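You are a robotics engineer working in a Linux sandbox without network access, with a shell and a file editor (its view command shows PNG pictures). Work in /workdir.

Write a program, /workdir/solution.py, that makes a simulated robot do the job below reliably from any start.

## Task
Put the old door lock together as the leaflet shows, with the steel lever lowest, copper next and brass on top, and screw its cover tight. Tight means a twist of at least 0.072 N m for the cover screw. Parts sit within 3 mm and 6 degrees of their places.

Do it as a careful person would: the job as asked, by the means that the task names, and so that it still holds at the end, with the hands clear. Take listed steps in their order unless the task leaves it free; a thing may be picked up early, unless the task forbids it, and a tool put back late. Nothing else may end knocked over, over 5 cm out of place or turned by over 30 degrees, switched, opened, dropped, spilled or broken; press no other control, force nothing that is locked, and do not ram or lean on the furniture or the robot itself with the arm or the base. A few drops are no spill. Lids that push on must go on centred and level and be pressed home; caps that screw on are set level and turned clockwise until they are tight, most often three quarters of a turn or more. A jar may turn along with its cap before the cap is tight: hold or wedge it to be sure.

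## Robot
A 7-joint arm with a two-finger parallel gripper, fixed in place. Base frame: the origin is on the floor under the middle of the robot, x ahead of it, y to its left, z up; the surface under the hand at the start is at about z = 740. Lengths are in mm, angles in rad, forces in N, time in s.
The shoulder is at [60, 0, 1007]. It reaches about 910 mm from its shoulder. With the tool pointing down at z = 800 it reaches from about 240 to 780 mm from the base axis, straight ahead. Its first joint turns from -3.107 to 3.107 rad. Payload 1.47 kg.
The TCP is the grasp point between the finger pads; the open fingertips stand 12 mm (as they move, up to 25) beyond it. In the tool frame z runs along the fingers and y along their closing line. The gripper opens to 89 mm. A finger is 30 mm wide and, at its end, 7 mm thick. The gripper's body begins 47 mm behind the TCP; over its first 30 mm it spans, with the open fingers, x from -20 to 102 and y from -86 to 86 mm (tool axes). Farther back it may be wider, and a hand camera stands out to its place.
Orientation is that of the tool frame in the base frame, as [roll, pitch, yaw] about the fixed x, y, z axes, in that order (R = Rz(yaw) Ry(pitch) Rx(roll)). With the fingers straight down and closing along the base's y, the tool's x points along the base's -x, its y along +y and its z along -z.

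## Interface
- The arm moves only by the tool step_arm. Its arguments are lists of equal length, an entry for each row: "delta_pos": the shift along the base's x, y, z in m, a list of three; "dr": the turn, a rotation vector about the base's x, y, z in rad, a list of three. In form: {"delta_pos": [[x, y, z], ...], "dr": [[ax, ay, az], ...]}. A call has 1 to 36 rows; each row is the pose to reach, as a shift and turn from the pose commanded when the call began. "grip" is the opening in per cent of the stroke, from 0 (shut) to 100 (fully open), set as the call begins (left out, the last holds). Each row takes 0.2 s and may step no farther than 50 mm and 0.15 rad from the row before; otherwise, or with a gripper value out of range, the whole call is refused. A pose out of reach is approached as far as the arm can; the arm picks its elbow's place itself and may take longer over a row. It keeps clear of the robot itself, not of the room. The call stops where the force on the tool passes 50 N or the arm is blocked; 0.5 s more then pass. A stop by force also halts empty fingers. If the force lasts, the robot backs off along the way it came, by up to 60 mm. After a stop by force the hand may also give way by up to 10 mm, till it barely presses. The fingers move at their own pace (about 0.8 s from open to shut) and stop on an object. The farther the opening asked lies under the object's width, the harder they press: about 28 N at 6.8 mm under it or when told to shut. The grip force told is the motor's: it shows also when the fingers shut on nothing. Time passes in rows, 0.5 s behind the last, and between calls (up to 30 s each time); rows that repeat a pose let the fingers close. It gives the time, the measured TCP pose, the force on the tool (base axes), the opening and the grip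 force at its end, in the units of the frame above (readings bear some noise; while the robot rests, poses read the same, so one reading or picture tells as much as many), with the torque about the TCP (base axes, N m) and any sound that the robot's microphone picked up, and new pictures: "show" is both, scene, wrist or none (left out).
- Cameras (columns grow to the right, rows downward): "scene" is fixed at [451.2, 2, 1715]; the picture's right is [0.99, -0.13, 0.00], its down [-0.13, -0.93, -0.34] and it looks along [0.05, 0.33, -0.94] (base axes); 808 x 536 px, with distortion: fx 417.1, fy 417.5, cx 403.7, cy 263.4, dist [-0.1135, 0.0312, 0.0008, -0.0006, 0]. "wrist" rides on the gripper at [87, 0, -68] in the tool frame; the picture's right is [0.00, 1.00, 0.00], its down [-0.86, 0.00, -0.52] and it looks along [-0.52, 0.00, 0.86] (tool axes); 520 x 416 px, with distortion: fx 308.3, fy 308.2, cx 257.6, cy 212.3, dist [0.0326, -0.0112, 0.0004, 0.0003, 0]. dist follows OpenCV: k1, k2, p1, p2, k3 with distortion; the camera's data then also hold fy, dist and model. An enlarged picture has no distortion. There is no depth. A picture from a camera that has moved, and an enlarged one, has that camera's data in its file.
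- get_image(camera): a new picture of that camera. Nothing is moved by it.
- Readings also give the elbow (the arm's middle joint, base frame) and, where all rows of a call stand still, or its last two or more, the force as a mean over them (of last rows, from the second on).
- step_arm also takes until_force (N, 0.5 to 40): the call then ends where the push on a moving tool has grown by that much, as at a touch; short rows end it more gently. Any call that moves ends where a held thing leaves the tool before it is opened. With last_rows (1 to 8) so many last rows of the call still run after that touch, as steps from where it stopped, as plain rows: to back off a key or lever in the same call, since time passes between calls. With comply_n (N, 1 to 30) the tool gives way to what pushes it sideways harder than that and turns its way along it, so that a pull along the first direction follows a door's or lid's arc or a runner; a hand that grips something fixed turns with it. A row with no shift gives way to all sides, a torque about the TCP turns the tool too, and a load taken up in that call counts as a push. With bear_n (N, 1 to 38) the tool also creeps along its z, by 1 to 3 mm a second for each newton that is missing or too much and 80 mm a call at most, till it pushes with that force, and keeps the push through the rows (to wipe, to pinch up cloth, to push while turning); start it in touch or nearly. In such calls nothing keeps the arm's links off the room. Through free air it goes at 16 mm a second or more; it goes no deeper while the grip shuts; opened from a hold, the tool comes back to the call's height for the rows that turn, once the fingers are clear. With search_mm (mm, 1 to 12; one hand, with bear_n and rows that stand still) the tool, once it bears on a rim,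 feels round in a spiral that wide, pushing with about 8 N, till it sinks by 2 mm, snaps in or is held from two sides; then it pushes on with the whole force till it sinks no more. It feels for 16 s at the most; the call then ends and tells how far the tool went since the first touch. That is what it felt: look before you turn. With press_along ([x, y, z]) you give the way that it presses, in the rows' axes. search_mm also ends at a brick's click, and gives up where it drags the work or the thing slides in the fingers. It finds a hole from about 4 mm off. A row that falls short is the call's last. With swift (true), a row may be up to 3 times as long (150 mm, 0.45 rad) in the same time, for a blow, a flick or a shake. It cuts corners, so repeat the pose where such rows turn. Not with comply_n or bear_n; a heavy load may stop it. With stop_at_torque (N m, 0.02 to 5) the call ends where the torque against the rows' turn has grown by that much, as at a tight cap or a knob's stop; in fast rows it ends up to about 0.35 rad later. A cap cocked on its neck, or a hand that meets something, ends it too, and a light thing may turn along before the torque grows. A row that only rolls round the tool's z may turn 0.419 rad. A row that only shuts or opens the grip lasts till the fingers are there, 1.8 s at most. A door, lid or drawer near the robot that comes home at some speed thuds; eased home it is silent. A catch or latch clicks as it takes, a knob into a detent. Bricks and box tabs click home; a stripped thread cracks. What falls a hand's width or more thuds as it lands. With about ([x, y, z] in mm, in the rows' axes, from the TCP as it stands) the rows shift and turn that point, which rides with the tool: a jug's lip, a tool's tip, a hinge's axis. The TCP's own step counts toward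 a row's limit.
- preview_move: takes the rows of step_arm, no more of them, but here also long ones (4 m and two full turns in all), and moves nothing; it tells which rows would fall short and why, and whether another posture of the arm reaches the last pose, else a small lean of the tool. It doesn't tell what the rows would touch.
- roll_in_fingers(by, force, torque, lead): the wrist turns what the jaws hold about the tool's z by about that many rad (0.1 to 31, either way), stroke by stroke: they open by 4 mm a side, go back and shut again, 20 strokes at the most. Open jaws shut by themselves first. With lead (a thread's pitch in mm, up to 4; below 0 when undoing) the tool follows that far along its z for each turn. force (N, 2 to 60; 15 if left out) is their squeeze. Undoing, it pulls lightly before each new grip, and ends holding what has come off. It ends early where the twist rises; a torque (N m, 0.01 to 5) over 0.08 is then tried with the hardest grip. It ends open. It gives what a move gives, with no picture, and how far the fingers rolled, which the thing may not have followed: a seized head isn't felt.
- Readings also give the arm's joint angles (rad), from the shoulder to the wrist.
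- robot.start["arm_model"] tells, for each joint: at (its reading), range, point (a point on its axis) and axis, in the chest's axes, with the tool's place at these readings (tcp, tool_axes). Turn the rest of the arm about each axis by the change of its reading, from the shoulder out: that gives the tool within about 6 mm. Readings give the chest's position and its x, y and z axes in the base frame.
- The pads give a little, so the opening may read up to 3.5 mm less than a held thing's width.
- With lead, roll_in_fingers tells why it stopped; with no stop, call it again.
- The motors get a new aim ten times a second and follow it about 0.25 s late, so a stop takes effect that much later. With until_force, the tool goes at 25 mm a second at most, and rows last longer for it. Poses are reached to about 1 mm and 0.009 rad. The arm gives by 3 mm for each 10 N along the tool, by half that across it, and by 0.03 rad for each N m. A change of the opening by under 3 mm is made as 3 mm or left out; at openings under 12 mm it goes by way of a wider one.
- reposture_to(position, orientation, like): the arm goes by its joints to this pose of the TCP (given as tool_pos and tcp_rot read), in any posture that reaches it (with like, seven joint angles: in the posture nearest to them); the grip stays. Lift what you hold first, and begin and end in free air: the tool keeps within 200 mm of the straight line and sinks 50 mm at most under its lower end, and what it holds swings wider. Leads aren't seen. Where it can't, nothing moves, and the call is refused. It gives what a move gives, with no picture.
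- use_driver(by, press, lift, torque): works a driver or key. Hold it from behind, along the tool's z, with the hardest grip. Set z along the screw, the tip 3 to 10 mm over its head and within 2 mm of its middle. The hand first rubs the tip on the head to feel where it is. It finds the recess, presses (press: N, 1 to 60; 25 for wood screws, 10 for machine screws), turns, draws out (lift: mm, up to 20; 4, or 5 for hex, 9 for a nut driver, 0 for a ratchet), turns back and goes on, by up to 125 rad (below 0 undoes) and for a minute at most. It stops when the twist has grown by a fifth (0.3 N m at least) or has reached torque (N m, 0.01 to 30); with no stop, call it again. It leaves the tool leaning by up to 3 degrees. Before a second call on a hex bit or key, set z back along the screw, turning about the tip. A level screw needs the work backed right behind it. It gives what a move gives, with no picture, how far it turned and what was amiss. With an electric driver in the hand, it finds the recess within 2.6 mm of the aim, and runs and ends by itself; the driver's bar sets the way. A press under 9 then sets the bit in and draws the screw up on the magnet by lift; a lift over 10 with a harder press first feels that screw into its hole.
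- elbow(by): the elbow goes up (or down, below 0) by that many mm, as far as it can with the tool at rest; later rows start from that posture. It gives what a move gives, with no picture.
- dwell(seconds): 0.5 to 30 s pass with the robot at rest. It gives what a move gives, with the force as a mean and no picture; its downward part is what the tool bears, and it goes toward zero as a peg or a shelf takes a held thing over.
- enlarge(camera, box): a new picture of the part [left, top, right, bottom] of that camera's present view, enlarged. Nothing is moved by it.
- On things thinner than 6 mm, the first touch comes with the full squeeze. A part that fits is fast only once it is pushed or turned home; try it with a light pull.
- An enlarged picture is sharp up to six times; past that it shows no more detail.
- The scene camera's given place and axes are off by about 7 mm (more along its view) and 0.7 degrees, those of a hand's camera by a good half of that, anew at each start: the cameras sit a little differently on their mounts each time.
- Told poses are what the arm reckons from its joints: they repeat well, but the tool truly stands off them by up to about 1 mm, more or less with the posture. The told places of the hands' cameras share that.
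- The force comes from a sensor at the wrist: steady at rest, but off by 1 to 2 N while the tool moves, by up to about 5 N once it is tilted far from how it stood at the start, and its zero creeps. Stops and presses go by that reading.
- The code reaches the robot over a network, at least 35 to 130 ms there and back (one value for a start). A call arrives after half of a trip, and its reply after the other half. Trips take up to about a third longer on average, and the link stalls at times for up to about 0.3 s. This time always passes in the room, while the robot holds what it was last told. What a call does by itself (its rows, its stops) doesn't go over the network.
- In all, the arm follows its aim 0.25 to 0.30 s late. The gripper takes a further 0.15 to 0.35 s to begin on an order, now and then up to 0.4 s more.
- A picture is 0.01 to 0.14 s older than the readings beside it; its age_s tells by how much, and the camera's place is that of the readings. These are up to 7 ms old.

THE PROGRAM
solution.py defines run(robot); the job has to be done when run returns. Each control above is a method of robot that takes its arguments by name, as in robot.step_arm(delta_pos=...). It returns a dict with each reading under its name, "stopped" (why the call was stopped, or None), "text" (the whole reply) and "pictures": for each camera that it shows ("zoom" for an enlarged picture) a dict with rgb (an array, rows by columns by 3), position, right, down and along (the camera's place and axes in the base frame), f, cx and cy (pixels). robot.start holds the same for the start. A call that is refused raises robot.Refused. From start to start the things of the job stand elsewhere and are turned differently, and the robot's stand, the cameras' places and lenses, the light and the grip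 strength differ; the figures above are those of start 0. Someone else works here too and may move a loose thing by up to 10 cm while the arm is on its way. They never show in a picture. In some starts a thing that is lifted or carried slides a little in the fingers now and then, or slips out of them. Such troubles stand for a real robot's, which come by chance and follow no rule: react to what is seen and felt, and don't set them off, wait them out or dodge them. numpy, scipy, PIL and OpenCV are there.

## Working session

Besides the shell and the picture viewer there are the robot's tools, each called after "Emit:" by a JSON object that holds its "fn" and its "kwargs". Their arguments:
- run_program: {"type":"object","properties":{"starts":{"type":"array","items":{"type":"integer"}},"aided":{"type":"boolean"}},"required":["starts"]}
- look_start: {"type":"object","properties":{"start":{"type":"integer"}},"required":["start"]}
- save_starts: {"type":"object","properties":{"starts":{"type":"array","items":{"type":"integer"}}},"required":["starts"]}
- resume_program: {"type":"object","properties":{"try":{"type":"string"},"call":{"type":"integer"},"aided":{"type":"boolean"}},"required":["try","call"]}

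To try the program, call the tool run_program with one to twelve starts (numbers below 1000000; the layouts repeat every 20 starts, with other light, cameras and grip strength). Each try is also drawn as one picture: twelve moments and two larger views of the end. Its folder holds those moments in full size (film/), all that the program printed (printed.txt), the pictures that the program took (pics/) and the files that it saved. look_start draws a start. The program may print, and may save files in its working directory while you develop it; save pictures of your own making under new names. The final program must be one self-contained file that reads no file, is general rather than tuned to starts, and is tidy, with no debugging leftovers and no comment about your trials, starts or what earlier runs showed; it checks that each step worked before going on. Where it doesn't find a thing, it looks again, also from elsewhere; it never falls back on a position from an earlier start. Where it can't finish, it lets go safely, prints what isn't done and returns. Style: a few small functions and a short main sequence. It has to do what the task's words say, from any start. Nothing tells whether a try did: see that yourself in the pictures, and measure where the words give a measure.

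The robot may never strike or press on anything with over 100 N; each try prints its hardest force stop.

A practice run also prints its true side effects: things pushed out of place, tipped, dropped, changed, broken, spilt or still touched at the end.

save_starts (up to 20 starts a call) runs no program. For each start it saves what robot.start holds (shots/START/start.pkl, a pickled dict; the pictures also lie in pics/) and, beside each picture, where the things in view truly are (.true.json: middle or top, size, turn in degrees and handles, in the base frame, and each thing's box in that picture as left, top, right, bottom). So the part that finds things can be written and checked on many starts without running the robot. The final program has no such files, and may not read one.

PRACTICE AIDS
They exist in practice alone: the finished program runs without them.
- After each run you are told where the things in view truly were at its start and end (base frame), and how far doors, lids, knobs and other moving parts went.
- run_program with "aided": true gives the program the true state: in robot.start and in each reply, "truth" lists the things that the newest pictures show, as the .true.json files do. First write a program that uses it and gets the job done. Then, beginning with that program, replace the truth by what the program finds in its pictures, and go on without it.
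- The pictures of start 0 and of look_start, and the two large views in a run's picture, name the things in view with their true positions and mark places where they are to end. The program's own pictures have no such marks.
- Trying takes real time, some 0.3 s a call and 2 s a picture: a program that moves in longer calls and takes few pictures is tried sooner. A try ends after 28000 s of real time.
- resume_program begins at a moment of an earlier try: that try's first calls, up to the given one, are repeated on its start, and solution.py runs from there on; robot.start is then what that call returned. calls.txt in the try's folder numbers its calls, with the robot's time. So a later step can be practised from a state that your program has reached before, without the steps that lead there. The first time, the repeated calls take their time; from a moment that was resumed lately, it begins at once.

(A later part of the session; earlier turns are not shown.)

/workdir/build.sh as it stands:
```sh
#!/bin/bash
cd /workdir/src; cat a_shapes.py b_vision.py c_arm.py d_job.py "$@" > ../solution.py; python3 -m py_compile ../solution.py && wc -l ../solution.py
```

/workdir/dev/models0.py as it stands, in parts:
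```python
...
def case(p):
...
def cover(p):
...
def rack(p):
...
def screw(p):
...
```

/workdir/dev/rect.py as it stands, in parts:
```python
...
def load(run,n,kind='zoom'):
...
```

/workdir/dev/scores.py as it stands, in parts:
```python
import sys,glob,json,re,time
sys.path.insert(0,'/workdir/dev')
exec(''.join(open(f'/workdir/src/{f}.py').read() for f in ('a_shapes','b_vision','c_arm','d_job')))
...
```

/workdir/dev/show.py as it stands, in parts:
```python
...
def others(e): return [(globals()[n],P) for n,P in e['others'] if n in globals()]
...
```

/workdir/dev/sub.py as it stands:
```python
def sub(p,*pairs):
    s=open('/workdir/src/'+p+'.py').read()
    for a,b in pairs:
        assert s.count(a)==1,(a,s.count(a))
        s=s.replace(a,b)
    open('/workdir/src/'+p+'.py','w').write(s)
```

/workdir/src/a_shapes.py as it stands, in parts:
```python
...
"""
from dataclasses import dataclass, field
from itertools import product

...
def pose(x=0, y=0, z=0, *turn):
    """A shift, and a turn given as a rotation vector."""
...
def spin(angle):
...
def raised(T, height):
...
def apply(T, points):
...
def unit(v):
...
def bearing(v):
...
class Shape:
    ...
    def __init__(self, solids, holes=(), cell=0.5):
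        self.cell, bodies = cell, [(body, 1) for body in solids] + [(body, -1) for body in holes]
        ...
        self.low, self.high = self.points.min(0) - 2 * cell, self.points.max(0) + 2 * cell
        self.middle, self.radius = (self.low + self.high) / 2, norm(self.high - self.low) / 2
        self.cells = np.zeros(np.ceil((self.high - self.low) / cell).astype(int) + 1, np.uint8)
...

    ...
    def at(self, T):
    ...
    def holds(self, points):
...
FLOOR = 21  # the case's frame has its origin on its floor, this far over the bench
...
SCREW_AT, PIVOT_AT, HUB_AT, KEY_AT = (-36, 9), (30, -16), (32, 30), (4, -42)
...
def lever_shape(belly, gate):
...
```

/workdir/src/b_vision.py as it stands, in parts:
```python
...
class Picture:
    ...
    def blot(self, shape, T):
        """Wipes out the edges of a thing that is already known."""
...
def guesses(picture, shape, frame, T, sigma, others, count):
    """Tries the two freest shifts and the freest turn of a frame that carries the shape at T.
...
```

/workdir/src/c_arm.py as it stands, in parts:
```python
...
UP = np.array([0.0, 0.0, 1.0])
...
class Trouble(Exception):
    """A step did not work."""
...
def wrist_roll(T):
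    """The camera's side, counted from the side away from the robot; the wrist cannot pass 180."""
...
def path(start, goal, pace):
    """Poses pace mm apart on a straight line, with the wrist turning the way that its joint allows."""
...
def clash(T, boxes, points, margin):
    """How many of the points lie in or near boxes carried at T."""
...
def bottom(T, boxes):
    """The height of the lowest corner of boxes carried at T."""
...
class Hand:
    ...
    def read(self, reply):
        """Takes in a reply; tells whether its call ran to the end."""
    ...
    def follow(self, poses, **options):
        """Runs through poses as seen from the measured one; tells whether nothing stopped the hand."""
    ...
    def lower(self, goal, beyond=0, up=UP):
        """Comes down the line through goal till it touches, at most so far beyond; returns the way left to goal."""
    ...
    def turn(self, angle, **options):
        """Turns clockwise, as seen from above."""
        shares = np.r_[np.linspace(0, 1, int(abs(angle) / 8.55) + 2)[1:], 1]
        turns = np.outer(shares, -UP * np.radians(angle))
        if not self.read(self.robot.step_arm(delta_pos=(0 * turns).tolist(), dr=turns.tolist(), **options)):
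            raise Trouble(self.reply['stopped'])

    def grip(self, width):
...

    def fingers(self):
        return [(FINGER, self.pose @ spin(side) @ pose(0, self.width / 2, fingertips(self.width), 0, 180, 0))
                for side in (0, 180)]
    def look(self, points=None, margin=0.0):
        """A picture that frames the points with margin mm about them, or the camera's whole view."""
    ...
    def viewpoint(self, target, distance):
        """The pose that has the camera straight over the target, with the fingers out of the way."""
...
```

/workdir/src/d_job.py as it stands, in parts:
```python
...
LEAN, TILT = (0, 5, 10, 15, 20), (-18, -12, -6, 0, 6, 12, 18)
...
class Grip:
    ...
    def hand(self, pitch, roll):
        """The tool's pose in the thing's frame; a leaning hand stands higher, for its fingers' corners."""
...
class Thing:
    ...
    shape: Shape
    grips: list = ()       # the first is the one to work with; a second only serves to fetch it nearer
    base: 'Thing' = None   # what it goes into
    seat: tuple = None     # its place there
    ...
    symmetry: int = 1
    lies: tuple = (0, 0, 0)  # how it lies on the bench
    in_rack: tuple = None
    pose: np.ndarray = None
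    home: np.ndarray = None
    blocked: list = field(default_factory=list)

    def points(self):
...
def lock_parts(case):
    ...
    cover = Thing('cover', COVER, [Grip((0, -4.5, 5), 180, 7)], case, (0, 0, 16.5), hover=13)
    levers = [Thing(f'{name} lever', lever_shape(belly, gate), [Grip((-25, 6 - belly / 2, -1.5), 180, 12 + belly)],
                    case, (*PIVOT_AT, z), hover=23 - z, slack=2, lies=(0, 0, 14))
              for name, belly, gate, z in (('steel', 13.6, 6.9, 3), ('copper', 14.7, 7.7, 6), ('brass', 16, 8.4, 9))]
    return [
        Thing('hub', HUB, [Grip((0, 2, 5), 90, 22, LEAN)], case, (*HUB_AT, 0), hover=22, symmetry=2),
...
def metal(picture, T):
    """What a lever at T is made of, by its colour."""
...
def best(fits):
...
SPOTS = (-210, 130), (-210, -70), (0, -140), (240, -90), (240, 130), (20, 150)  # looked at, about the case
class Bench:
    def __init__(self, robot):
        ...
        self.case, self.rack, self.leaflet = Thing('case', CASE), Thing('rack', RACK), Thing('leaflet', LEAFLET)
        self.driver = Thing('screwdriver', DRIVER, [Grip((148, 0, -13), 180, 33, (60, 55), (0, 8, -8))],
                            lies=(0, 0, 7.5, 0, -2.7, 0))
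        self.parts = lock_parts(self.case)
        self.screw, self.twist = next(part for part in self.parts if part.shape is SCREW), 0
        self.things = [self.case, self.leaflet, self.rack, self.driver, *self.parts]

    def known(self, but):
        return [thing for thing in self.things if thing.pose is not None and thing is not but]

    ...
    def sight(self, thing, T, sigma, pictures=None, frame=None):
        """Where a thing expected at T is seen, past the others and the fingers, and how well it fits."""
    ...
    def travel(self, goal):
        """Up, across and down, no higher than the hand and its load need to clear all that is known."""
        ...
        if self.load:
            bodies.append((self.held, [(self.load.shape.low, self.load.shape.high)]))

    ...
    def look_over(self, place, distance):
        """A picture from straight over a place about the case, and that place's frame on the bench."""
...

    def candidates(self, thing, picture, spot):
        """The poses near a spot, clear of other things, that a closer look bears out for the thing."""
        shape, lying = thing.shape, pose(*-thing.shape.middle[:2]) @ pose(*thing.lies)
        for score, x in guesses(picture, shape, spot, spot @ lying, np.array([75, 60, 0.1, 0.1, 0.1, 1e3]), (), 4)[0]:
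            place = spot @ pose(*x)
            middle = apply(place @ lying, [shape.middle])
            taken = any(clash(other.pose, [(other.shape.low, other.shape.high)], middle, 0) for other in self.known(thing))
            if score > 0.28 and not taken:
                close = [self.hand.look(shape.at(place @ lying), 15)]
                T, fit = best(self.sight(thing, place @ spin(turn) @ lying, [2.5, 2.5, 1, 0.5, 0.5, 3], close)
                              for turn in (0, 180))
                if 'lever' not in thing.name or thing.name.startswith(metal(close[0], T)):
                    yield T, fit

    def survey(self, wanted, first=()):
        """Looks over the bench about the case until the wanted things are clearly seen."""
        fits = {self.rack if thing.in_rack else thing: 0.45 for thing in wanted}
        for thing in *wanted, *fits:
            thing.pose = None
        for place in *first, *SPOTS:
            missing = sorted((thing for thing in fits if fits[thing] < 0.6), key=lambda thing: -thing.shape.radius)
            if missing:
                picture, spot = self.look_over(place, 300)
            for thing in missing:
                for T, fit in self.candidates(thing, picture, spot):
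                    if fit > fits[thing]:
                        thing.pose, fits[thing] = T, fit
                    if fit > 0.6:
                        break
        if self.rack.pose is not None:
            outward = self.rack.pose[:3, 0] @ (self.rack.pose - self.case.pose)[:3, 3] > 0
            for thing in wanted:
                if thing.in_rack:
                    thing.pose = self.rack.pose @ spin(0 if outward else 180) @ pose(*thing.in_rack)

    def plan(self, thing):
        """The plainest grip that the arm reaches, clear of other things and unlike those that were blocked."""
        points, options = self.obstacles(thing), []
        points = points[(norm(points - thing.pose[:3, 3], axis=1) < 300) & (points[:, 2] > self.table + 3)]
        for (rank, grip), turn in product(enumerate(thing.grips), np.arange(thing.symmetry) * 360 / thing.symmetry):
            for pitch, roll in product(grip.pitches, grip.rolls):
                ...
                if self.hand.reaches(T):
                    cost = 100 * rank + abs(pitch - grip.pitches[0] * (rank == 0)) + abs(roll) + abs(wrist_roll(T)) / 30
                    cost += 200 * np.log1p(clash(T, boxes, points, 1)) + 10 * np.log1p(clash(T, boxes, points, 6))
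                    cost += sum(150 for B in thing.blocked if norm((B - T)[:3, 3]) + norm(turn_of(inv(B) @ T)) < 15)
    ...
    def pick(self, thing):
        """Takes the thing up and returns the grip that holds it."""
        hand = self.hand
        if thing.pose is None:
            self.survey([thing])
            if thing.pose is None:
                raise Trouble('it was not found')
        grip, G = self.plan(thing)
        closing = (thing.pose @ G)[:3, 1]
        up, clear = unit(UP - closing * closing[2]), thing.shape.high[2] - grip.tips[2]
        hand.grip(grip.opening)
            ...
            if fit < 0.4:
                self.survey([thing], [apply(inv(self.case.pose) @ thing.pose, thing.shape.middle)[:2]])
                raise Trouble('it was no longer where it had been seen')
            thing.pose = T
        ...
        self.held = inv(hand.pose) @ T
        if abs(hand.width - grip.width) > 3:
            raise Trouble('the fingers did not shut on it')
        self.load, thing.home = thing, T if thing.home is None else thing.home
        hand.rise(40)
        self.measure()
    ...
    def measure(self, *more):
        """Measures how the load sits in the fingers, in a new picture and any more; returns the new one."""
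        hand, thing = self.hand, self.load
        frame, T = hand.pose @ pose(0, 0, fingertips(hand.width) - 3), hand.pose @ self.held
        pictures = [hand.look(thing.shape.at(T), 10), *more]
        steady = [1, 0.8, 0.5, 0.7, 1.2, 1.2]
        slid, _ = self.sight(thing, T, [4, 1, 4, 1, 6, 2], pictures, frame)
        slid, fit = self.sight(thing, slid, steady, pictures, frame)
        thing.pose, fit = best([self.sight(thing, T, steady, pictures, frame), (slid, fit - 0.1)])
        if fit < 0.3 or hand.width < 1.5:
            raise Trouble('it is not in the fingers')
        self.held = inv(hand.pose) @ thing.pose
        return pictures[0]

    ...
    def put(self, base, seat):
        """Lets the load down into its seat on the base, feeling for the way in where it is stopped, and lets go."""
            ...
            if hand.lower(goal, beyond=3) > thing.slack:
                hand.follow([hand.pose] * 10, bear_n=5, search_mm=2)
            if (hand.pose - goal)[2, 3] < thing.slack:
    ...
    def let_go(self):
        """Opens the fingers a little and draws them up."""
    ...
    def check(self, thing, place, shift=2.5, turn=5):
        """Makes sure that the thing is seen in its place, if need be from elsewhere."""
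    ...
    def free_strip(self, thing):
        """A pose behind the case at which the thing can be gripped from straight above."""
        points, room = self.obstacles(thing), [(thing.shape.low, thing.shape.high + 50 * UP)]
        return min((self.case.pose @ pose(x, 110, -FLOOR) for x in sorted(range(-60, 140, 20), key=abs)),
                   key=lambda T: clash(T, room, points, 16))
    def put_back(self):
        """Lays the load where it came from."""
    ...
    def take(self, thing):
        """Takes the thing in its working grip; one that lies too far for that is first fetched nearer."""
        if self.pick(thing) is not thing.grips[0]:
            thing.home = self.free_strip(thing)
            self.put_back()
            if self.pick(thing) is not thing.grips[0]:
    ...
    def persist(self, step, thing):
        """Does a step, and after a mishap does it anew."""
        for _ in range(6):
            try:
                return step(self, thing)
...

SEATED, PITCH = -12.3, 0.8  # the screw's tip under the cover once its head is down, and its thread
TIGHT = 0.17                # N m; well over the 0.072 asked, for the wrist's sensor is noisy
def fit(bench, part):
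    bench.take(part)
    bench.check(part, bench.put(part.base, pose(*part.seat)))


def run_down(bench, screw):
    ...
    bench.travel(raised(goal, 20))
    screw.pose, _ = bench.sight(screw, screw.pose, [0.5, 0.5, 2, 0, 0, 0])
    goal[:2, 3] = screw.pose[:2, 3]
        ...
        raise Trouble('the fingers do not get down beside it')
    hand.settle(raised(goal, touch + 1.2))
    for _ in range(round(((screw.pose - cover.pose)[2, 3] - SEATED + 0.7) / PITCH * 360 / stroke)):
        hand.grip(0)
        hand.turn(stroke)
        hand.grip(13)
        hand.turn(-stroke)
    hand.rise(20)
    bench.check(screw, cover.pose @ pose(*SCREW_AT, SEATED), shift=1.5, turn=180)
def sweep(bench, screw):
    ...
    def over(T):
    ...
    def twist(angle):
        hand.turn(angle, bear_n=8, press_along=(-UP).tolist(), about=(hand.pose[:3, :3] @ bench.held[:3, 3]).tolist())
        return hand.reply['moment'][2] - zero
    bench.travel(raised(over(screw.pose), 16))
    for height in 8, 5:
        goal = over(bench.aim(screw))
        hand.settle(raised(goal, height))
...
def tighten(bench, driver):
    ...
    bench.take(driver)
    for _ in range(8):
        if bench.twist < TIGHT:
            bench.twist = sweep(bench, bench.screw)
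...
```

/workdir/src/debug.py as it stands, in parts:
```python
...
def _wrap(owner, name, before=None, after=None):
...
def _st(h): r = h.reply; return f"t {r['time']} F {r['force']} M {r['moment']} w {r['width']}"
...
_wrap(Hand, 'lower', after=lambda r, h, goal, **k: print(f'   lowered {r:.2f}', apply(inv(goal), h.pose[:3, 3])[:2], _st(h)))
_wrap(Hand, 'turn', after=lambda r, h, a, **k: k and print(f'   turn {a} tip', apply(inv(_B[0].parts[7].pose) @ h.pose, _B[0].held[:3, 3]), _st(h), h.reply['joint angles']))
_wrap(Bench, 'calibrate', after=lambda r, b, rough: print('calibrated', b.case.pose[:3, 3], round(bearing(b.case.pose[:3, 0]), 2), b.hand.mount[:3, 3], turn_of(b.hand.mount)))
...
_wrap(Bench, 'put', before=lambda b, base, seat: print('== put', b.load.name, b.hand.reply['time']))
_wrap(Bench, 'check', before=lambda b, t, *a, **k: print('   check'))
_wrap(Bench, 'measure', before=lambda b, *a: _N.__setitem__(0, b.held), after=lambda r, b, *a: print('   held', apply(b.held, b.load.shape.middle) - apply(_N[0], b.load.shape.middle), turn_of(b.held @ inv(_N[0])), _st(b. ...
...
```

```bash
cd /workdir; cat src/exp2.py; cut -c1-230 runs/017_start5/printed.txt | tail -70; grep -n 'turn 6\|sweep' runs/015_start5/printed.txt | head -24 | cut -c1-220
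```

```text
def run(robot):
    hand = Hand(robot)
    np.set_printoptions(precision=2, suppress=True, linewidth=200)
    def say(tag):
        r = hand.reply
        print(tag, r['time'], r['tool_pos'], r['joint angles'], r['elbow'], r['stopped'])
    grip = Grip((148, 0, -13), 180, 33, (60, 55), (0, 8, -8))
    G = grip.hand(60, 0)
    lying = pose(300, 294, 740) @ spin(-50) @ pose(-101, 0, 7.5, 0, -2.7, 0)
    screw = pose(409, 410, 784)
    heading = bearing(screw[:3, 3]) + 152
    over = pose(*screw[:3, 3]) @ pose(0, 0, 25) @ spin(heading - 180) @ pose(0, 0, 0, 0, -90, 0) @ G
    T = hand.viewpoint(screw[:3, 3], 300)
    hand.read(robot.reposture_to(position=T[:3, 3].tolist(), like=[0.8, -0.3, 0, 2, 0, 1, 0], orientation=Rotation.from_matrix(T[:3, :3]).as_euler('xyz').tolist()))
    hand.grip(33)
    hand.go(raised(over, 60))
    for k in range(3):
        H = raised(over, 60)
        hand.read(robot.reposture_to(position=H[:3, 3].tolist(), like=[-0.653, -0.478, 1.557, 2.224, 0.213, 0.562, -2.496], orientation=Rotation.from_matrix(H[:3, :3]).as_euler('xyz').tolist())); say('bad')
        hand.go(over); say('over')
        for j in range(k):
            hand.read(robot.elbow(by=100)); say(f'elbow')
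        for i in range(17):
            try:
                hand.turn(6, about=(hand.pose[:3, :3] @ inv(G)[:3, 3]).tolist())
            except Trouble as t:
                print(t)
            if i % 3 == 0: say(f'turn {i}')
        hand.go(over); say('back')
        hand.go(raised(over, 60))
bad 14.6 [397.5, 406.2, 1037.0] [-0.323, -0.37, 1.19, 2.145, 0.065, 0.7, -2.557] [-8.0, 74.0, 1287.0] None
over 16.0 [397.1, 406.7, 979.0] [-0.45, -0.323, 1.356, 2.25, 0.009, 0.536, -2.482] [8.2, 81.9, 1288.0] None
turn 0 17.0 [397.4, 408.1, 979.1] [-0.525, -0.363, 1.433, 2.211, 0.01, 0.59, -2.374] [1.9, 94.0, 1283.0] None
turn 3 20.1 [397.3, 411.4, 978.9] [-0.707, -0.475, 1.606, 2.075, 0.031, 0.78, -2.079] [-9.1, 127.9, 1267.0] None
turn 6 23.2 [398.3, 414.3, 978.8] [-0.901, -0.562, 1.766, 1.892, 0.051, 1.011, -1.796] [-1.9, 160.9, 1248.9] None
turn 9 26.3 [399.1, 418.1, 978.4] [-1.084, -0.661, 1.883, 1.684, 0.11, 1.246, -1.56] [14.0, 194.1, 1227.9] None
turn 12 29.3 [402.3, 420.6, 978.5] [-1.267, -0.794, 1.936, 1.442, 0.223, 1.501, -1.367] [40.0, 227.3, 1199.0] None
turn 15 32.4 [405.7, 421.8, 978.4] [-1.457, -0.904, 1.969, 1.187, 0.339, 1.747, -1.138] [79.9, 247.0, 1172.0] None
back 38.9 [398.0, 406.4, 978.4] [-0.316, -0.187, 1.241, 2.243, -0.262, 0.555, -2.286] [39.1, 59.0, 1297.9] None
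bad 41.2 [397.3, 406.8, 1038.2] [-0.318, -0.367, 1.185, 2.142, 0.075, 0.702, -2.566] [-6.8, 73.1, 1288.3] None
over 42.9 [397.0, 406.0, 977.6] [-0.443, -0.319, 1.353, 2.257, -0.014, 0.529, -2.466] [9.1, 81.0, 1289.3] None
elbow 43.9 [396.9, 406.0, 977.7] [-0.403, -0.269, 1.319, 2.255, -0.11, 0.532, -2.395] [19.9, 72.1, 1293.0] None
turn 0 44.9 [397.5, 406.9, 977.6] [-0.49, -0.298, 1.41, 2.218, -0.119, 0.586, -2.281] [16.0, 81.9, 1290.0] None
turn 3 48.0 [397.0, 410.5, 977.7] [-0.714, -0.433, 1.628, 2.075, -0.049, 0.784, -2.014] [-1.1, 122.0, 1272.2] None
turn 6 51.0 [398.2, 414.7, 977.6] [-0.911, -0.546, 1.787, 1.892, 0.019, 1.009, -1.777] [0.9, 159.1, 1252.1] None
turn 9 54.1 [400.7, 418.0, 977.3] [-1.098, -0.674, 1.888, 1.672, 0.113, 1.257, -1.573] [15.0, 196.8, 1226.1] None
turn 12 57.1 [403.8, 420.3, 977.4] [-1.274, -0.805, 1.936, 1.431, 0.229, 1.508, -1.368] [42.0, 229.0, 1197.3] None
turn 15 60.2 [407.4, 421.1, 977.0] [-1.466, -0.913, 1.97, 1.176, 0.342, 1.756, -1.14] [83.0, 248.1, 1170.0] None
back 66.6 [398.1, 406.8, 978.6] [-0.333, -0.192, 1.258, 2.241, -0.255, 0.555, -2.293] [38.0, 60.0, 1298.2] None
bad 69.0 [397.5, 406.6, 1038.2] [-0.311, -0.358, 1.18, 2.14, 0.056, 0.705, -2.555] [-4.9, 72.0, 1288.1] None
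over 70.7 [397.1, 406.3, 978.1] [-0.45, -0.332, 1.358, 2.257, 0.009, 0.527, -2.478] [6.1, 83.2, 1287.9] None
elbow 71.7 [397.3, 406.1, 977.2] [-0.419, -0.281, 1.332, 2.257, -0.091, 0.527, -2.405] [17.0, 74.9, 1291.9] None
elbow 72.7 [397.2, 406.1, 977.2] [-0.307, -0.188, 1.232, 2.251, -0.272, 0.543, -2.276] [38.8, 59.0, 1298.0] None
turn 0 73.8 [396.6, 407.4, 977.9] [-0.4, -0.187, 1.342, 2.211, -0.325, 0.609, -2.126] [41.0, 64.1, 1296.9] None
turn 3 76.9 [396.9, 411.8, 977.9] [-0.768, -0.279, 1.728, 2.068, -0.274, 0.805, -1.852] [32.1, 99.1, 1286.0] None
turn 6 80.0 [397.6, 414.9, 977.7] [-0.944, -0.464, 1.857, 1.895, -0.087, 1.007, -1.696] [15.9, 147.1, 1261.9] None
turn 9 83.0 [399.8, 418.7, 977.4] [-1.114, -0.632, 1.934, 1.677, 0.063, 1.248, -1.527] [21.0, 191.0, 1232.0] None
turn 12 86.0 [403.5, 421.9, 977.0] [-1.293, -0.778, 1.981, 1.426, 0.188, 1.504, -1.342] [45.9, 225.2, 1201.1] None
turn 15 89.1 [407.0, 423.2, 977.6] [-1.485, -0.897, 2.011, 1.162, 0.314, 1.758, -1.117] [85.9, 246.0, 1172.2] None
back 95.5 [397.5, 407.1, 977.6] [-0.829, 0.19, 1.843, 2.196, -0.806, 0.73, -1.918] [125.1, 2.9, 1297.0] None
295:== sweep 748.1
325:== sweep 820.0
337:   turn 6 tip [ 0.23  0.74 18.22] t 850.0 F [-0.2, -0.3, 6.0] M [-0.07, 0.44, 0.02] w 33.6 [-0.646, -0.469, 1.553, 2.229, 0.187, 0.553, -2.491]
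356:== sweep 894.5
368:   turn 6 tip [-0.02  1.01 17.98] t 924.6 F [0.9, -0.3, 4.6] M [-0.14, 0.16, -0.01] w 33.2 [-0.637, -0.482, 1.546, 2.236, 0.208, 0.548, -2.496]
369:   turn 6 tip [-0.03  1.03 18.2 ] t 925.6 F [0.8, -0.8, 6.5] M [-0.12, 0.14, 0.0] w 33.2 [-0.672, -0.494, 1.585, 2.196, 0.145, 0.604, -2.34]
388:== sweep 969.5
400:   turn 6 tip [-0.12  1.11 19.41] t 998.9 F [0.6, -1.1, 8.1] M [-0.24, 0.21, -0.02] w 33.6 [-0.665, -0.468, 1.567, 2.211, 0.19, 0.578, -2.505]
419:== sweep 1041.3
431:   turn 6 tip [-0.12  0.18 19.19] t 1071.6 F [1.0, -0.4, 6.2] M [-0.1, 0.23, 0.0] w 33.6 [-0.654, -0.475, 1.559, 2.22, 0.208, 0.569, -2.506]
450:== sweep 1114.7
462:   turn 6 tip [ 0.31  0.3  18.12] t 1142.4 F [1.0, -0.1, 4.8] M [-0.13, 0.22, -0.01] w 33.6 [-0.653, -0.478, 1.557, 2.224, 0.213, 0.562, -2.496]
```

```bash
cd /workdir; sed -n 245,285p runs/015_start2/printed.txt | cut -c1-200; echo; sed -n 308,375p runs/015_start13/printed.txt | cut -c1-200
```

```text
      [137] LEVER15 fit 0.73 at [ -0. -17.  24.] moved [ 0.03 -0.11 -0.07] [0.04 0.09 0.07] 0.2s
   held [-0.03 -0.11  0.07] [-0.04  0.09 -0.07] t 374.9 F [0.4, 0.0, 0.0] M [0.0, 0.07, -0.01] w 26.8
      [138] CASE fit 0.61 at [-0.  0.  0.] moved [-0.    0.36 -0.11] [-0.07 -0.01  0.03] 0.8s
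   lowered 0.52 [0.01 0.62] t 386.3 F [-0.1, -0.3, 0.8] M [-0.01, 0.03, 0.0] w 26.8
   check
      [139] LEVER15 fit 0.87 at [  0. -17.   8.] moved [0.38 0.43 0.66] [-0.06  0.14 -0.07] 0.2s
== pick brass lever 390.0
   plan (-25, -2.0, -1.5) lean [ 0. -0.  0.] roll 68 clash [0, 0]
      [140] LEVER16 fit 0.86 at [-220. -132.   -5.] moved [0.05 1.13 0.43] [-0.3  -0.04 -0.09] 0.4s
      [141] LEVER16 fit 0.86 at [-220. -132.   -5.] moved [-0.06  0.13  0.09] [0.04 0.08 0.05] 0.2s
   lowered 0.63 [-0.52  0.76] t 401.9 F [0.2, 0.0, 0.3] M [-0.01, 0.03, 0.0] w 36.9
   STOP stopped in row 6: the held thing left the tool; the commanded pose is now the measured one t 405.4 F [0.3, 0.4, 0.5] M [-0.06, 0.03, -0.01] w 0.0
      [142] LEVER16 fit 0.23 at [-227. -133.   41.] moved [-6.77 -0.39  5.66] [-0.03  1.08 -0.13] 0.6s
      [143] LEVER16 fit 0.25 at [-227. -133.   41.] moved [-0.15 -0.07  0.08] [ 0.01  0.08 -0.15] 0.2s
      [144] LEVER16 fit 0.29 at [-219. -134.   35.] moved [ 1.1  -1.18  0.23] [-0.    0.52  0.61] 0.2s
Mishap with the brass lever: it is not in the fingers
== pick brass lever 410.5
   plan (-25, -2.0, -1.5) lean [ 0. -0.  0.] roll 67 clash [0, 0]
      [145] LEVER16 fit 0.20 at [-227. -136.   35.] moved [-7.15 -2.71 -0.14] [-0.63 -3.13  0.96] 0.2s
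  over [-220. -133.] 300
    guess LEVER16 [(0.4, 0, 0), (0.34, 37, 95), (0.33, -37, 95), (0.33, -37, 95)]
      [146] LEVER16 fit 0.77 at [-219. -133.   -5.] moved [0.59 0.24 0.57] [0.03 0.02 0.62] 0.3s
      [147] LEVER16 fit 0.12 at [-220. -130.   -5.] moved [0.37 3.32 0.05] [ 0.   -0.    3.74] 0.2s
    colour brass [87. 72. 34.] [0.83 0.39]
  found brass lever (array([179., 441., 756.]), -45)
Mishap with the brass lever: it was no longer where it had been seen
== pick brass lever 425.4
   plan (-25, -2.0, -1.5) lean [ 0. -0.  0.] roll 68 clash [0, 0]
      [148] LEVER16 fit 0.85 at [-220. -131.   -5.] moved [-0.26  1.22  0.15] [-0.46 -0.01 -0.1 ] 0.2s
      [149] LEVER16 fit 0.86 at [-220. -131.   -5.] moved [ 0.04 -0.01  0.13] [-0.01  0.07  0.04] 0.2s
   lowered -0.30 [-0.01  0.22] t 438.2 F [0.2, 0.1, 0.3] M [0.0, 0.05, -0.01] w 37.2
      [150] LEVER16 fit 0.80 at [-219. -131.   35.] moved [0.43 1.13 0.01] [ 0.02  0.05 -0.08] 0.4s
      [151] LEVER16 fit 0.78 at [-219. -131.   35.] moved [ 0.    0.02 -0.01] [ 0.02  0.   -0.  ] 0.1s
      [152] LEVER16 fit 0.77 at [-219. -131.   35.] moved [0.41 1.14 0.03] [ 0.04  0.06 -0.1 ] 0.2s
   held [-0.42  1.13 -0.04] [-0.04  0.06  0.1 ] t 442.3 F [0.2, 0.2, -0.3] M [-0.02, 0.05, 0.0] w 27.9
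== put brass lever 442.3
      [153] LEVER16 fit 0.76 at [ -1. -18.  24.] moved [-0.4  -0.1   0.06] [-0.04  0.    0.1 ] 0.6s
      [154] LEVER16 fit 0.76 at [ -1. -18.  24.] moved [-0. -0.  0.] [-0.01  0.   -0.  ] 0.3s
      [155] LEVER16 fit 0.76 at [ -1. -18.  24.] moved [-0.36 -0.1   0.  ] [-0.02 -0.04  0.1 ] 0.3s
   held [ 0.36 -0.1  -0.  ] [ 0.02 -0.04 -0.1 ] t 446.7 F [0.4, 0.4, 0.1] M [-0.06, 0.06, 0.0] w 27.9
      [156] CASE fit 0.63 at [-0.  0.  1.] moved [-0.05  0.28  0.06] [-0.05  0.    0.02] 0.8s

   lowered 0.19 [0.56 0.27] t 803.1 F [1.5, -1.1, 1.0] M [0.01, 0.08, 0.08] w 41.9
      [171] DRIVER fit 0.76 at [ -39. -124.   30.] moved [-0.33 -0.04 -1.32] [-0.24  0.17 -0.18] 1.6s
      [172] DRIVER fit 0.76 at [ -39. -124.   30.] moved [-0.01 -0.01 -0.03] [-0.03  0.03 -0.03] 0.5s
      [173] DRIVER fit 0.76 at [ -38. -125.   31.] moved [ 0.12 -0.15 -0.42] [-0.18 -0.16 -0.23] 0.5s
   held [-0.39 -0.21  0.15] [-0.06 -0.19  0.26] t 807.2 F [1.7, -1.3, -0.4] M [0.06, 0.11, 0.08] w 32.3
== sweep 807.2
   STOP stopped in row 5: the held thing left the tool; the commanded pose is now the measured one t 811.5 F [1.2, -1.2, 0.9] M [0.04, 0.06, 0.05] w 0.0
Mishap with the screwdriver: stopped in row 5: the held thing left the tool; the commanded pose is now the measured one
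== pick screwdriver 815.4
   plan (148, 0, -13) lean [ 0. 60. -0.] roll 100 clash [0, 0]
      [174] DRIVER fit 0.13 at [ -41. -119.   65.] moved [-0.69 -1.37 -0.16] [-0.   -0.    5.47] 0.6s
  over [ -40. -117.] 300
    guess DRIVER [(0.53, 0, -20), (0.36, -16, -24), (0.36, 37, 45), (0.35, 0, -20)]
      [175] DRIVER fit 0.57 at [ -39. -141.   -8.] moved [ 0.9  -3.29  0.71] [ 0.02 -0.1  -1.19] 0.5s
      [176] DRIVER fit 0.11 at [ -41. -139.   -9.] moved [-1.49 -1.34 -0.01] [-0.    0.03  7.8 ] 0.6s
      [177] DRIVER fit 0.35 at [ -52. -139.   -9.] moved [4.18 2.99 0.13] [ 0.   -0.09 -4.66] 0.8s
      [178] DRIVER fit 0.14 at [ -56. -136.   -9.] moved [-0.24  5.82 -0.1 ] [-0.    0.01  5.56] 0.8s
      [179] DRIVER fit 0.54 at [ -39. -141.   -8.] moved [ 0.95 -3.3   0.63] [ 0.02 -0.11  7.58] 0.5s
      [180] DRIVER fit 0.13 at [ -40. -131.   -9.] moved [-0.27  6.6   0.06] [-0.01 -0.    3.34] 0.6s
  over [-210  130] 300
    guess DRIVER [(0.36, 57, 65), (0.36, 78, 69), (0.34, 32, 65), (0.32, 119, 74)]
  over [-210  -70] 300
    guess DRIVER [(0.32, -37, -28), (0.31, -49, 12), (0.31, -49, -28), (0.31, -37, -24)]
      [181] DRIVER fit 0.28 at [-246.  -99.   -9.] moved [ 0.8  -0.39  0.08] [0.   0.   2.44] 0.9s
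      [182] DRIVER fit 0.25 at [-253.  -99.   -8.] moved [-5.52 -0.25  0.28] [-0.   -0.05  2.41] 0.9s
      [183] DRIVER fit 0.17 at [-263.  -56.   -9.] moved [-3.78  1.22 -0.01] [-0.    0.02  2.32] 0.9s
      [184] DRIVER fit 0.26 at [-254.  -57.   -9.] moved [ 5.51  1.13 -0.12] [-0.    0.02 -5.76] 0.8s
      [185] DRIVER fit 0.20 at [-257. -100.   -9.] moved [ 2.11 -1.3  -0.03] [-0.    0.01 -0.77] 0.7s
      [186] DRIVER fit 0.23 at [-254.  -98.   -9.] moved [ 5.21  0.71 -0.19] [ 0.    0.04 -6.96] 0.7s
      [187] DRIVER fit 0.22 at [-248.  -97.   -9.] moved [-0.68 -2.13 -0.18] [-0.    0.06 -4.27] 0.7s
      [188] DRIVER fit 0.26 at [-246.  -96.   -9.] moved [ 0.9  -1.91  0.05] [-0.01 -0.06 -6.16] 0.8s
  over [   0 -140] 300
    guess DRIVER [(0.57, -41, 0), (0.36, 12, 65), (0.36, -4, 69), (0.35, -41, 0)]
      [189] DRIVER fit 0.58 at [ -39. -140.   -8.] moved [ 2.13 -0.31  0.39] [ 0.01 -0.13 -0.16] 0.8s
      [190] DRIVER fit 0.12 at [ -37. -138.   -9.] moved [ 4.33  1.87 -0.17] [-0.    0.08  7.45] 0.9s
      [191] DRIVER fit 0.43 at [ -39. -139.   -8.] moved [2.3  0.73 0.74] [ 0.   -0.06  7.59] 0.6s
      [192] DRIVER fit 0.09 at [ -39. -138.   -9.] moved [ 1.82  2.01 -0.14] [-0.    0.02 -6.24] 0.6s
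  over [240 -90] 300
    guess DRIVER [(0.37, -8, 111), (0.34, -4, 111), (0.3, -32, 111), (0.29, -4, 98)]
      [193] DRIVER fit 0.29 at [236.  13.  -8.] moved [0.17 4.55 0.35] [-0.   -0.06 -3.32] 0.6s
      [194] DRIVER fit 0.28 at [235.  13.  -9.] moved [-0.6   4.7   0.18] [ 0.    0.07 -5.29] 0.6s
  over [240 130] 300
    guess DRIVER [(0.38, -4, -65), (0.37, 98, -65), (0.37, 20, -69), (0.36, -8, -65)]
      [195] DRIVER fit 0.37 at [340.  63.  -9.] moved [ 1.13 -1.52 -0.08] [ 0.01  0.07 -0.59] 0.8s
      [196] DRIVER fit 0.20 at [337.  63.  -9.] moved [-2.15 -0.71  0.01] [ 0.    0.02 -0.84] 0.9s
  over [ 20 150] 300
    guess DRIVER [(0.41, 98, -78), (0.4, 24, 61), (0.4, -12, -74), (0.38, 0, -74)]
      [197] DRIVER fit 0.31 at [117.  73.  -9.] moved [-2.18  1.22 -0.07] [0.   0.03 1.06] 0.8s
      [198] DRIVER fit 0.20 at [118.  66.  -9.] moved [-0.42 -5.5   0.18] [ 0.   -0.04 -3.02] 0.7s
  found screwdriver (array([300., 306., 753.]), -49)
Mishap with the screwdriver: it was no longer where it had been seen
== pick screwdriver 888.3
   plan (148, 0, -13) lean [ 0. 55. -0.] roll 94 clash [0, 0]
      [199] DRIVER fit 0.59 at [ -40. -140.   -8.] moved [-0.4   0.25 -0.07] [0.   0.   0.02] 0.8s
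      [200] DRIVER fit 0.59 at [ -40. -140.   -9.] moved [-0.1   0.33 -0.15] [-0.   -0.02 -0.01] 0.3s
   lowered 0.04 [0.18 0.16] t 908.4 F [1.9, -1.1, 0.6] M [0.06, 0.14, 0.1] w 41.6
Mishap with the screwdriver: the fingers did not shut on it
== pick screwdriver 913.9
   plan (148, 0, -13) lean [ 0. 55. -0.] roll 94 clash [0, 0]
      [201] DRIVER fit 0.60 at [ -40. -140.   -9.] moved [ 0.01 -0.19 -0.02] [0.   0.   0.25] 0.5s
      [202] DRIVER fit 0.60 at [ -40. -140.   -9.] moved [-0.27 -0.06 -0.13] [-0.   -0.01 -0.03] 0.5s
   lowered -0.92 [-0.72  0.18] t 929.2 F [2.0, -1.2, 0.9] M [0.03, 0.12, 0.12] w 41.9
      [203] DRIVER fit 0.76 at [ -43. -141.   26.] moved [-2.79 -0.33 -4.32] [-0.32  1.7  -0.44] 1.4s
      [204] DRIVER fit 0.77 at [ -43. -141.   26.] moved [-0.04 -0.03 -0.08] [-0.02  0.04 -0.05] 0.3s
      [205] DRIVER fit 0.62 at [ -41. -141.   31.] moved [-0.41 -0.36  0.12] [-0.18  0.01 -0.31] 0.3s
   held [-1.75 -0.56  4.91] [-0.2   1.74  0.56] t 933.3 F [1.7, -1.1, -0.3] M [0.01, 0.09, 0.07] w 30.0
== sweep 933.3
      [206] DRIVER fit 0.64 at [-35.  12. 143.] moved [0.83 3.05 0.8 ] [ 0.13 -4.12 -0.04] 1.7s
```

```bash
cd /workdir; cp src/d_job.py old/d_job_v2b.py; cp src/c_arm.py old/c_arm_v2b.py; cat > /tmp/e.py <<'EOF'
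import sys; sys.path.insert(0,'/workdir/dev')
from sub import sub
sub('a_shapes',("from dataclasses import dataclass, field","from dataclasses import dataclass, field, replace"))
sub('c_arm',
('''        """Turns clockwise, as seen from above."""
''','''        """Turns clockwise, as seen from above; tells whether nothing stopped the hand."""
'''),
('''        if not self.read(self.robot.step_arm(delta_pos=(0 * turns).tolist(), dr=turns.tolist(), **options)):
            raise Trouble(self.reply['stopped'])
''','''        return self.read(self.robot.step_arm(delta_pos=(0 * turns).tolist(), dr=turns.tolist(), **options))

    def lift_elbow(self):
        """Brings the elbow up and away from the robot's body, with the tool at rest."""
        for _ in range(8):
            height = self.reply['elbow'][2]
            self.read(self.robot.elbow(by=100))
            if self.reply['elbow'][2] < height + 1:
                break
'''),
('''    def fingers(self):
''','''    def holds(self):
        """Whether something is between the fingers once they are at rest."""
        self.follow([self.pose] * 5)
        return self.width > 1.5

    def fingers(self):
'''))
sub('d_job',
('''    grips: list = ()       # the first is the one to work with; a second only serves to fetch it nearer
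''','''    grips: list = ()       # the first is the one to work with; others only serve to lay it where that one can be had
'''),
('''    lies: tuple = (0, 0, 0)  # how it lies on the bench
    in_rack: tuple = None
    pose: np.ndarray = None
    home: np.ndarray = None
    blocked: list = field(default_factory=list)
''','''    lies: tuple = (0, 0, 0)  # how it lies on a flat top
    levels: tuple = (0,)     # the heights over the bench at which it is looked for
    in_rack: tuple = None
    pose: np.ndarray = None
    home: np.ndarray = None
    last_seen: tuple = (0, -140)
    blocked: list = field(default_factory=list)

    def __post_init__(self):
        self.grips = [*self.grips, *(replace(grip, heading=grip.heading + 180) for grip in self.grips)]
'''),
('''    levers = [Thing(f'{name} lever', lever_shape(belly, gate), [Grip((-25, 6 - belly / 2, -1.5), 180, 12 + belly)],
                    case, (*PIVOT_AT, z), hover=23 - z, slack=2, lies=(0, 0, 14))
''','''    levers = [Thing(f'{name} lever', lever_shape(belly, gate),
                    [Grip((-25, 6 - belly / 2, -1.5), 180, 12 + belly), Grip((-62, 0, 0), 180, 24, TILT)],
                    case, (*PIVOT_AT, z), hover=23 - z, slack=2, levels=(14,))
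'''),
('''[Grip((148, 0, -13), 180, 33, (60, 55), (0, 8, -8))],
                            lies=(0, 0, 7.5, 0, -2.7, 0))''','''[Grip((148, 0, -13), 180, 32, (60, 55), (0, 8, -8)),
                                                    Grip((148, 0, -10), 180, 32, TILT)], lies=(0, 0, 7.5, 0, -2.7, 0))'''),
)
s=open('/workdir/src/d_job.py').read()
a=s.index('    def candidates(self'); b=s.index('    def plan(self')
s=s[:a]+'''    def candidates(self, thing, picture, spot):
        """The poses near a spot, clear of other things, that a closer look bears out for the thing."""
        shape, loose, rough = thing.shape, len(thing.levels) > 1, []
        for level in thing.levels:
            lying = pose(*-shape.middle[:2], level) @ pose(*thing.lies)
            found, _ = guesses(picture, shape, spot, spot @ lying, np.array([75, 60, 0.1, 0.1, 0.1, 1e3]), (), 4)
            rough += [(score, spot @ pose(*x), lying) for score, x in found if score > 0.25]
        for _, place, lying in sorted(rough, key=lambda guess: -guess[0])[:6]:
            middle = apply(place @ lying, [shape.middle])
            if loose or not any(clash(other.pose, [other.shape.bounds], middle, 0) for other in self.known(thing)):
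                close = [self.hand.look(shape.at(place @ lying), 15)]
                sigma = [8, 8, 5, 4, 4, 4] if loose else [2.5, 2.5, 1, 0.5, 0.5, 3]
                T, fit = best(self.sight(thing, place @ spin(turn) @ lying, sigma, close) for turn in (0, 180))
                if 'lever' not in thing.name or thing.name.startswith(metal(close[0], T)):
                    yield T, fit

    def survey(self, wanted, places=SPOTS, distance=300):
        """Looks over places about the case until the wanted things are clearly seen."""
        fits = {self.rack if thing.in_rack else thing: 0.45 for thing in wanted}
        for thing in fits:
            thing.pose = None
        for place in places:
            missing = sorted((thing for thing in fits if fits[thing] < 0.6), key=lambda thing: -thing.shape.radius)
            if not missing:
                break
            picture, spot = self.look_over(place, distance)
            for thing in self.known(*missing):
                picture.blot(thing.shape, thing.pose)
            for thing in missing:
                for T, fit in self.candidates(thing, picture, spot):
                    if fit > fits[thing]:
                        thing.pose, fits[thing] = T, fit
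                    if fit > 0.6:
                        picture.blot(thing.shape, T)
                        break
        if self.rack.pose is not None:
            outward = self.rack.pose[:3, 0] @ (self.rack.pose - self.case.pose)[:3, 3] > 0
            for thing in wanted:
                if thing.in_rack:
                    thing.pose = self.rack.pose @ spin(0 if outward else 180) @ pose(*thing.in_rack)

    def lose(self, thing):
        """Notes that a thing is not where it was; it may have fallen on others."""
        thing.last_seen = apply(inv(self.case.pose) @ thing.pose, thing.shape.middle)[:2]
        thing.pose, thing.levels = None, (0, 14, 28, 42)

    def search(self, thing):
        """Looks for a missing thing, first where it was last seen and each time from another height."""
        places = sorted([thing.last_seen, *SPOTS], key=lambda place: norm(np.subtract(place, thing.last_seen)))
        self.survey([thing], places, next(self.distances))
        if thing.pose is None:
            raise Trouble('it was not found')
        if len(thing.levels) > 1 and not thing.in_rack:
            self.inspect(thing)

    def inspect(self, thing):
        """Measures from two sides how high and how askew a thing lies."""
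        middle, pictures = apply(thing.pose, thing.shape.middle), []
        for side in -60, 60:
            self.travel(self.hand.viewpoint(middle + side * unit(np.cross(UP, middle)), 200))
            pictures.append(self.hand.look(thing.points(), 20))
        tries = [pose(*middle + z * UP, x, y, 0) @ pose(*-middle) @ thing.pose
                 for z, x, y in product((0, -6, 6), (0, -10, 10), (0, -10, 10))]
        T, _ = best(self.sight(thing, T, [10, 10, 5, 6, 6, 4], pictures) for T in tries)
        thing.pose, _ = self.sight(thing, T, [2, 2, 2, 3, 3, 3], pictures)

'''+s[b:]
open('/workdir/src/d_job.py','w').write(s)
sub('a_shapes',('''        self.middle, self.radius =''','''        self.bounds = self.low, self.high
        self.middle, self.radius ='''))
sub('a_shapes',("from itertools import product","from itertools import cycle, product"))
sub('d_job',
('''        self.things = [self.case,''','''        self.distances = cycle((260, 220, 330))
        self.things = [self.case,'''),
('''    def known(self, but):
        return [thing for thing in self.things if thing.pose is not None and thing is not but]''',
'''    def known(self, *but):
        return [thing for thing in self.things if thing.pose is not None and thing not in but]'''),
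("[(self.load.shape.low, self.load.shape.high)]","[self.load.shape.bounds]"),
('''                    cost = 100 * rank + abs(pitch - grip.pitches[0] * (rank == 0)) + abs(roll) + abs(wrist_roll(T)) / 30
''','''                    cost = 100 + 10 * rank + abs(pitch) if rank else abs(pitch - grip.pitches[0])
                    cost += abs(roll) + abs(wrist_roll(T)) / 30 + 50 * max(0, self.table - 3 - bottom(T, boxes))
'''),
('''            self.survey([thing])
            if thing.pose is None:
                raise Trouble('it was not found')
        grip, G''','''            self.search(thing)
        grip, G'''),
('''                self.survey([thing], [apply(inv(self.case.pose) @ thing.pose, thing.shape.middle)[:2]])
''','''                self.lose(thing)
'''),
("if abs(hand.width - grip.width) > 3:","if abs(hand.width - grip.width) > 3.5:"),
('''        self.load, thing.home = thing, T if thing.home is None else thing.home
''','''        if thing.home is None:
            thing.home = T if grip is thing.grips[0] or thing.in_rack else self.free_strip(thing)
        self.load = thing
'''),
("bear_n=5, search_mm=2)","bear_n=5, search_mm=2, press_along=(-UP).tolist())"),
('''self.case.pose @ pose(x, 110, -FLOOR) for x''','''self.case.pose @ pose(x, 110, -FLOOR) @ pose(*thing.lies) for x'''),
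('''        hand = self.hand
        if self.load and hand.width > 1.5:
            try:
                return self.put_back()
            except Trouble:
                hand.lower(raised(hand.pose, self.table + 20 - hand.pose[2, 3]))
        self.let_go()
''','''        hand, thing = self.hand, self.load
        if thing and hand.holds():
            try:
                return self.put_back()
            except Trouble:
                if hand.holds():
                    hand.lower(raised(hand.pose, self.table + 20 - hand.pose[2, 3]))
        self.let_go()
        if thing:
            self.lose(thing)
'''),
('''        """Takes the thing in its working grip; one that lies too far for that is first fetched nearer."""
        if self.pick(thing) is not thing.grips[0]:
            thing.home = self.free_strip(thing)
''','''        """Takes the thing in its working grip; one that lies badly for that is first laid elsewhere."""
        if self.pick(thing) is not thing.grips[0]:
'''),
("        for _ in range(6):\n            try:","        for _ in range(8):\n            try:"),
("-12.3, 0.8 ","-12.3, 0.7 "),
('''    bench.check(part, bench.put(part.base, pose(*part.seat)))
''','''    bench.check(part, bench.put(part.base, pose(*part.seat)))
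    part.pose = part.base.pose @ pose(*part.seat)
'''),
("[0.5, 0.5, 2, 0, 0, 0]","[0.5, 0.5, 0, 0, 0, 0]"),
('''touch + 1.2))
    for _ in range(round(((screw.pose - cover.pose)[2, 3] - SEATED + 0.7) / PITCH * 360 / stroke)):
        hand.grip(0)
        hand.turn(stroke)
        hand.grip(13)
        hand.turn(-stroke)
''','''touch + 0.5))
    for _ in range(int(((screw.pose - cover.pose)[2, 3] - SEATED) / PITCH * 360 / stroke)):
        hand.grip(6)
        turned = hand.turn(stroke) and hand.width > 7
        hand.grip(13)
        if not turned or not hand.turn(-stroke):
            break
'''),
('''        hand.turn(angle, bear_n=8, press_along=(-UP).tolist(), about=(hand.pose[:3, :3] @ bench.held[:3, 3]).tolist())
''','''        tip = hand.pose[:3, :3] @ bench.held[:3, 3]
        if not hand.turn(angle, bear_n=8, press_along=(-UP).tolist(), about=tip.tolist()):
            raise Trouble(hand.reply['stopped'])
'''),
('''    bench.travel(raised(over(screw.pose), 16))
''','''    bench.travel(raised(over(screw.pose), 16))
    hand.lift_elbow()
'''),
)
sub('debug',("_wrap(Bench, 'check',","""_wrap(Hand, 'lift_elbow', before=lambda h: print('   elbow', h.reply['elbow'], h.reply['joint angles']), after=lambda r, h: print('      ->', h.reply['elbow'], h.reply['joint angles']))
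_wrap(Bench, 'inspect', after=lambda r, b, t: print('  inspected', t.name, apply(t.pose, t.shape.middle).round(1), 'z axis', t.pose[:3, 2], round(bearing(t.pose[:3, 0]))))
_wrap(Bench, 'check',"""),
("after=lambda r, h, a, **k: k and print(","after=lambda r, h, a, **k: print('   stroke', _st(h)) if not k and a > 0 else k and print("))
EOF
python3 /tmp/e.py && ./build.sh debug.py
```

```text
1094 ../solution.py
```

```bash
cd /workdir; cat > /tmp/e.py <<'EOF'
import sys; sys.path.insert(0,'/workdir/dev')
from sub import sub
sub('d_job',
('''        self.survey([thing], places, next(self.distances))
''','''        wanted = [part for part in self.todo if part.in_rack] if thing.in_rack else [thing]
        self.survey(wanted, places, next(self.distances))
'''),
('''        for thing in fits:
            thing.pose = None
''','''        for thing in *wanted, *fits:
            thing.pose = None
'''),
('''        self.distances = cycle((260, 220, 330))
''','''        self.todo, self.distances = list(self.parts), cycle((260, 220, 330))
'''),
('''    todo = list(bench.parts)
''',''),
("            todo.remove(part)","            bench.todo.remove(part)"),
("for part in todo)","for part in bench.todo)"),
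)
EOF
python3 /tmp/e.py && ./build.sh debug.py
```

```text
1094 ../solution.py
```

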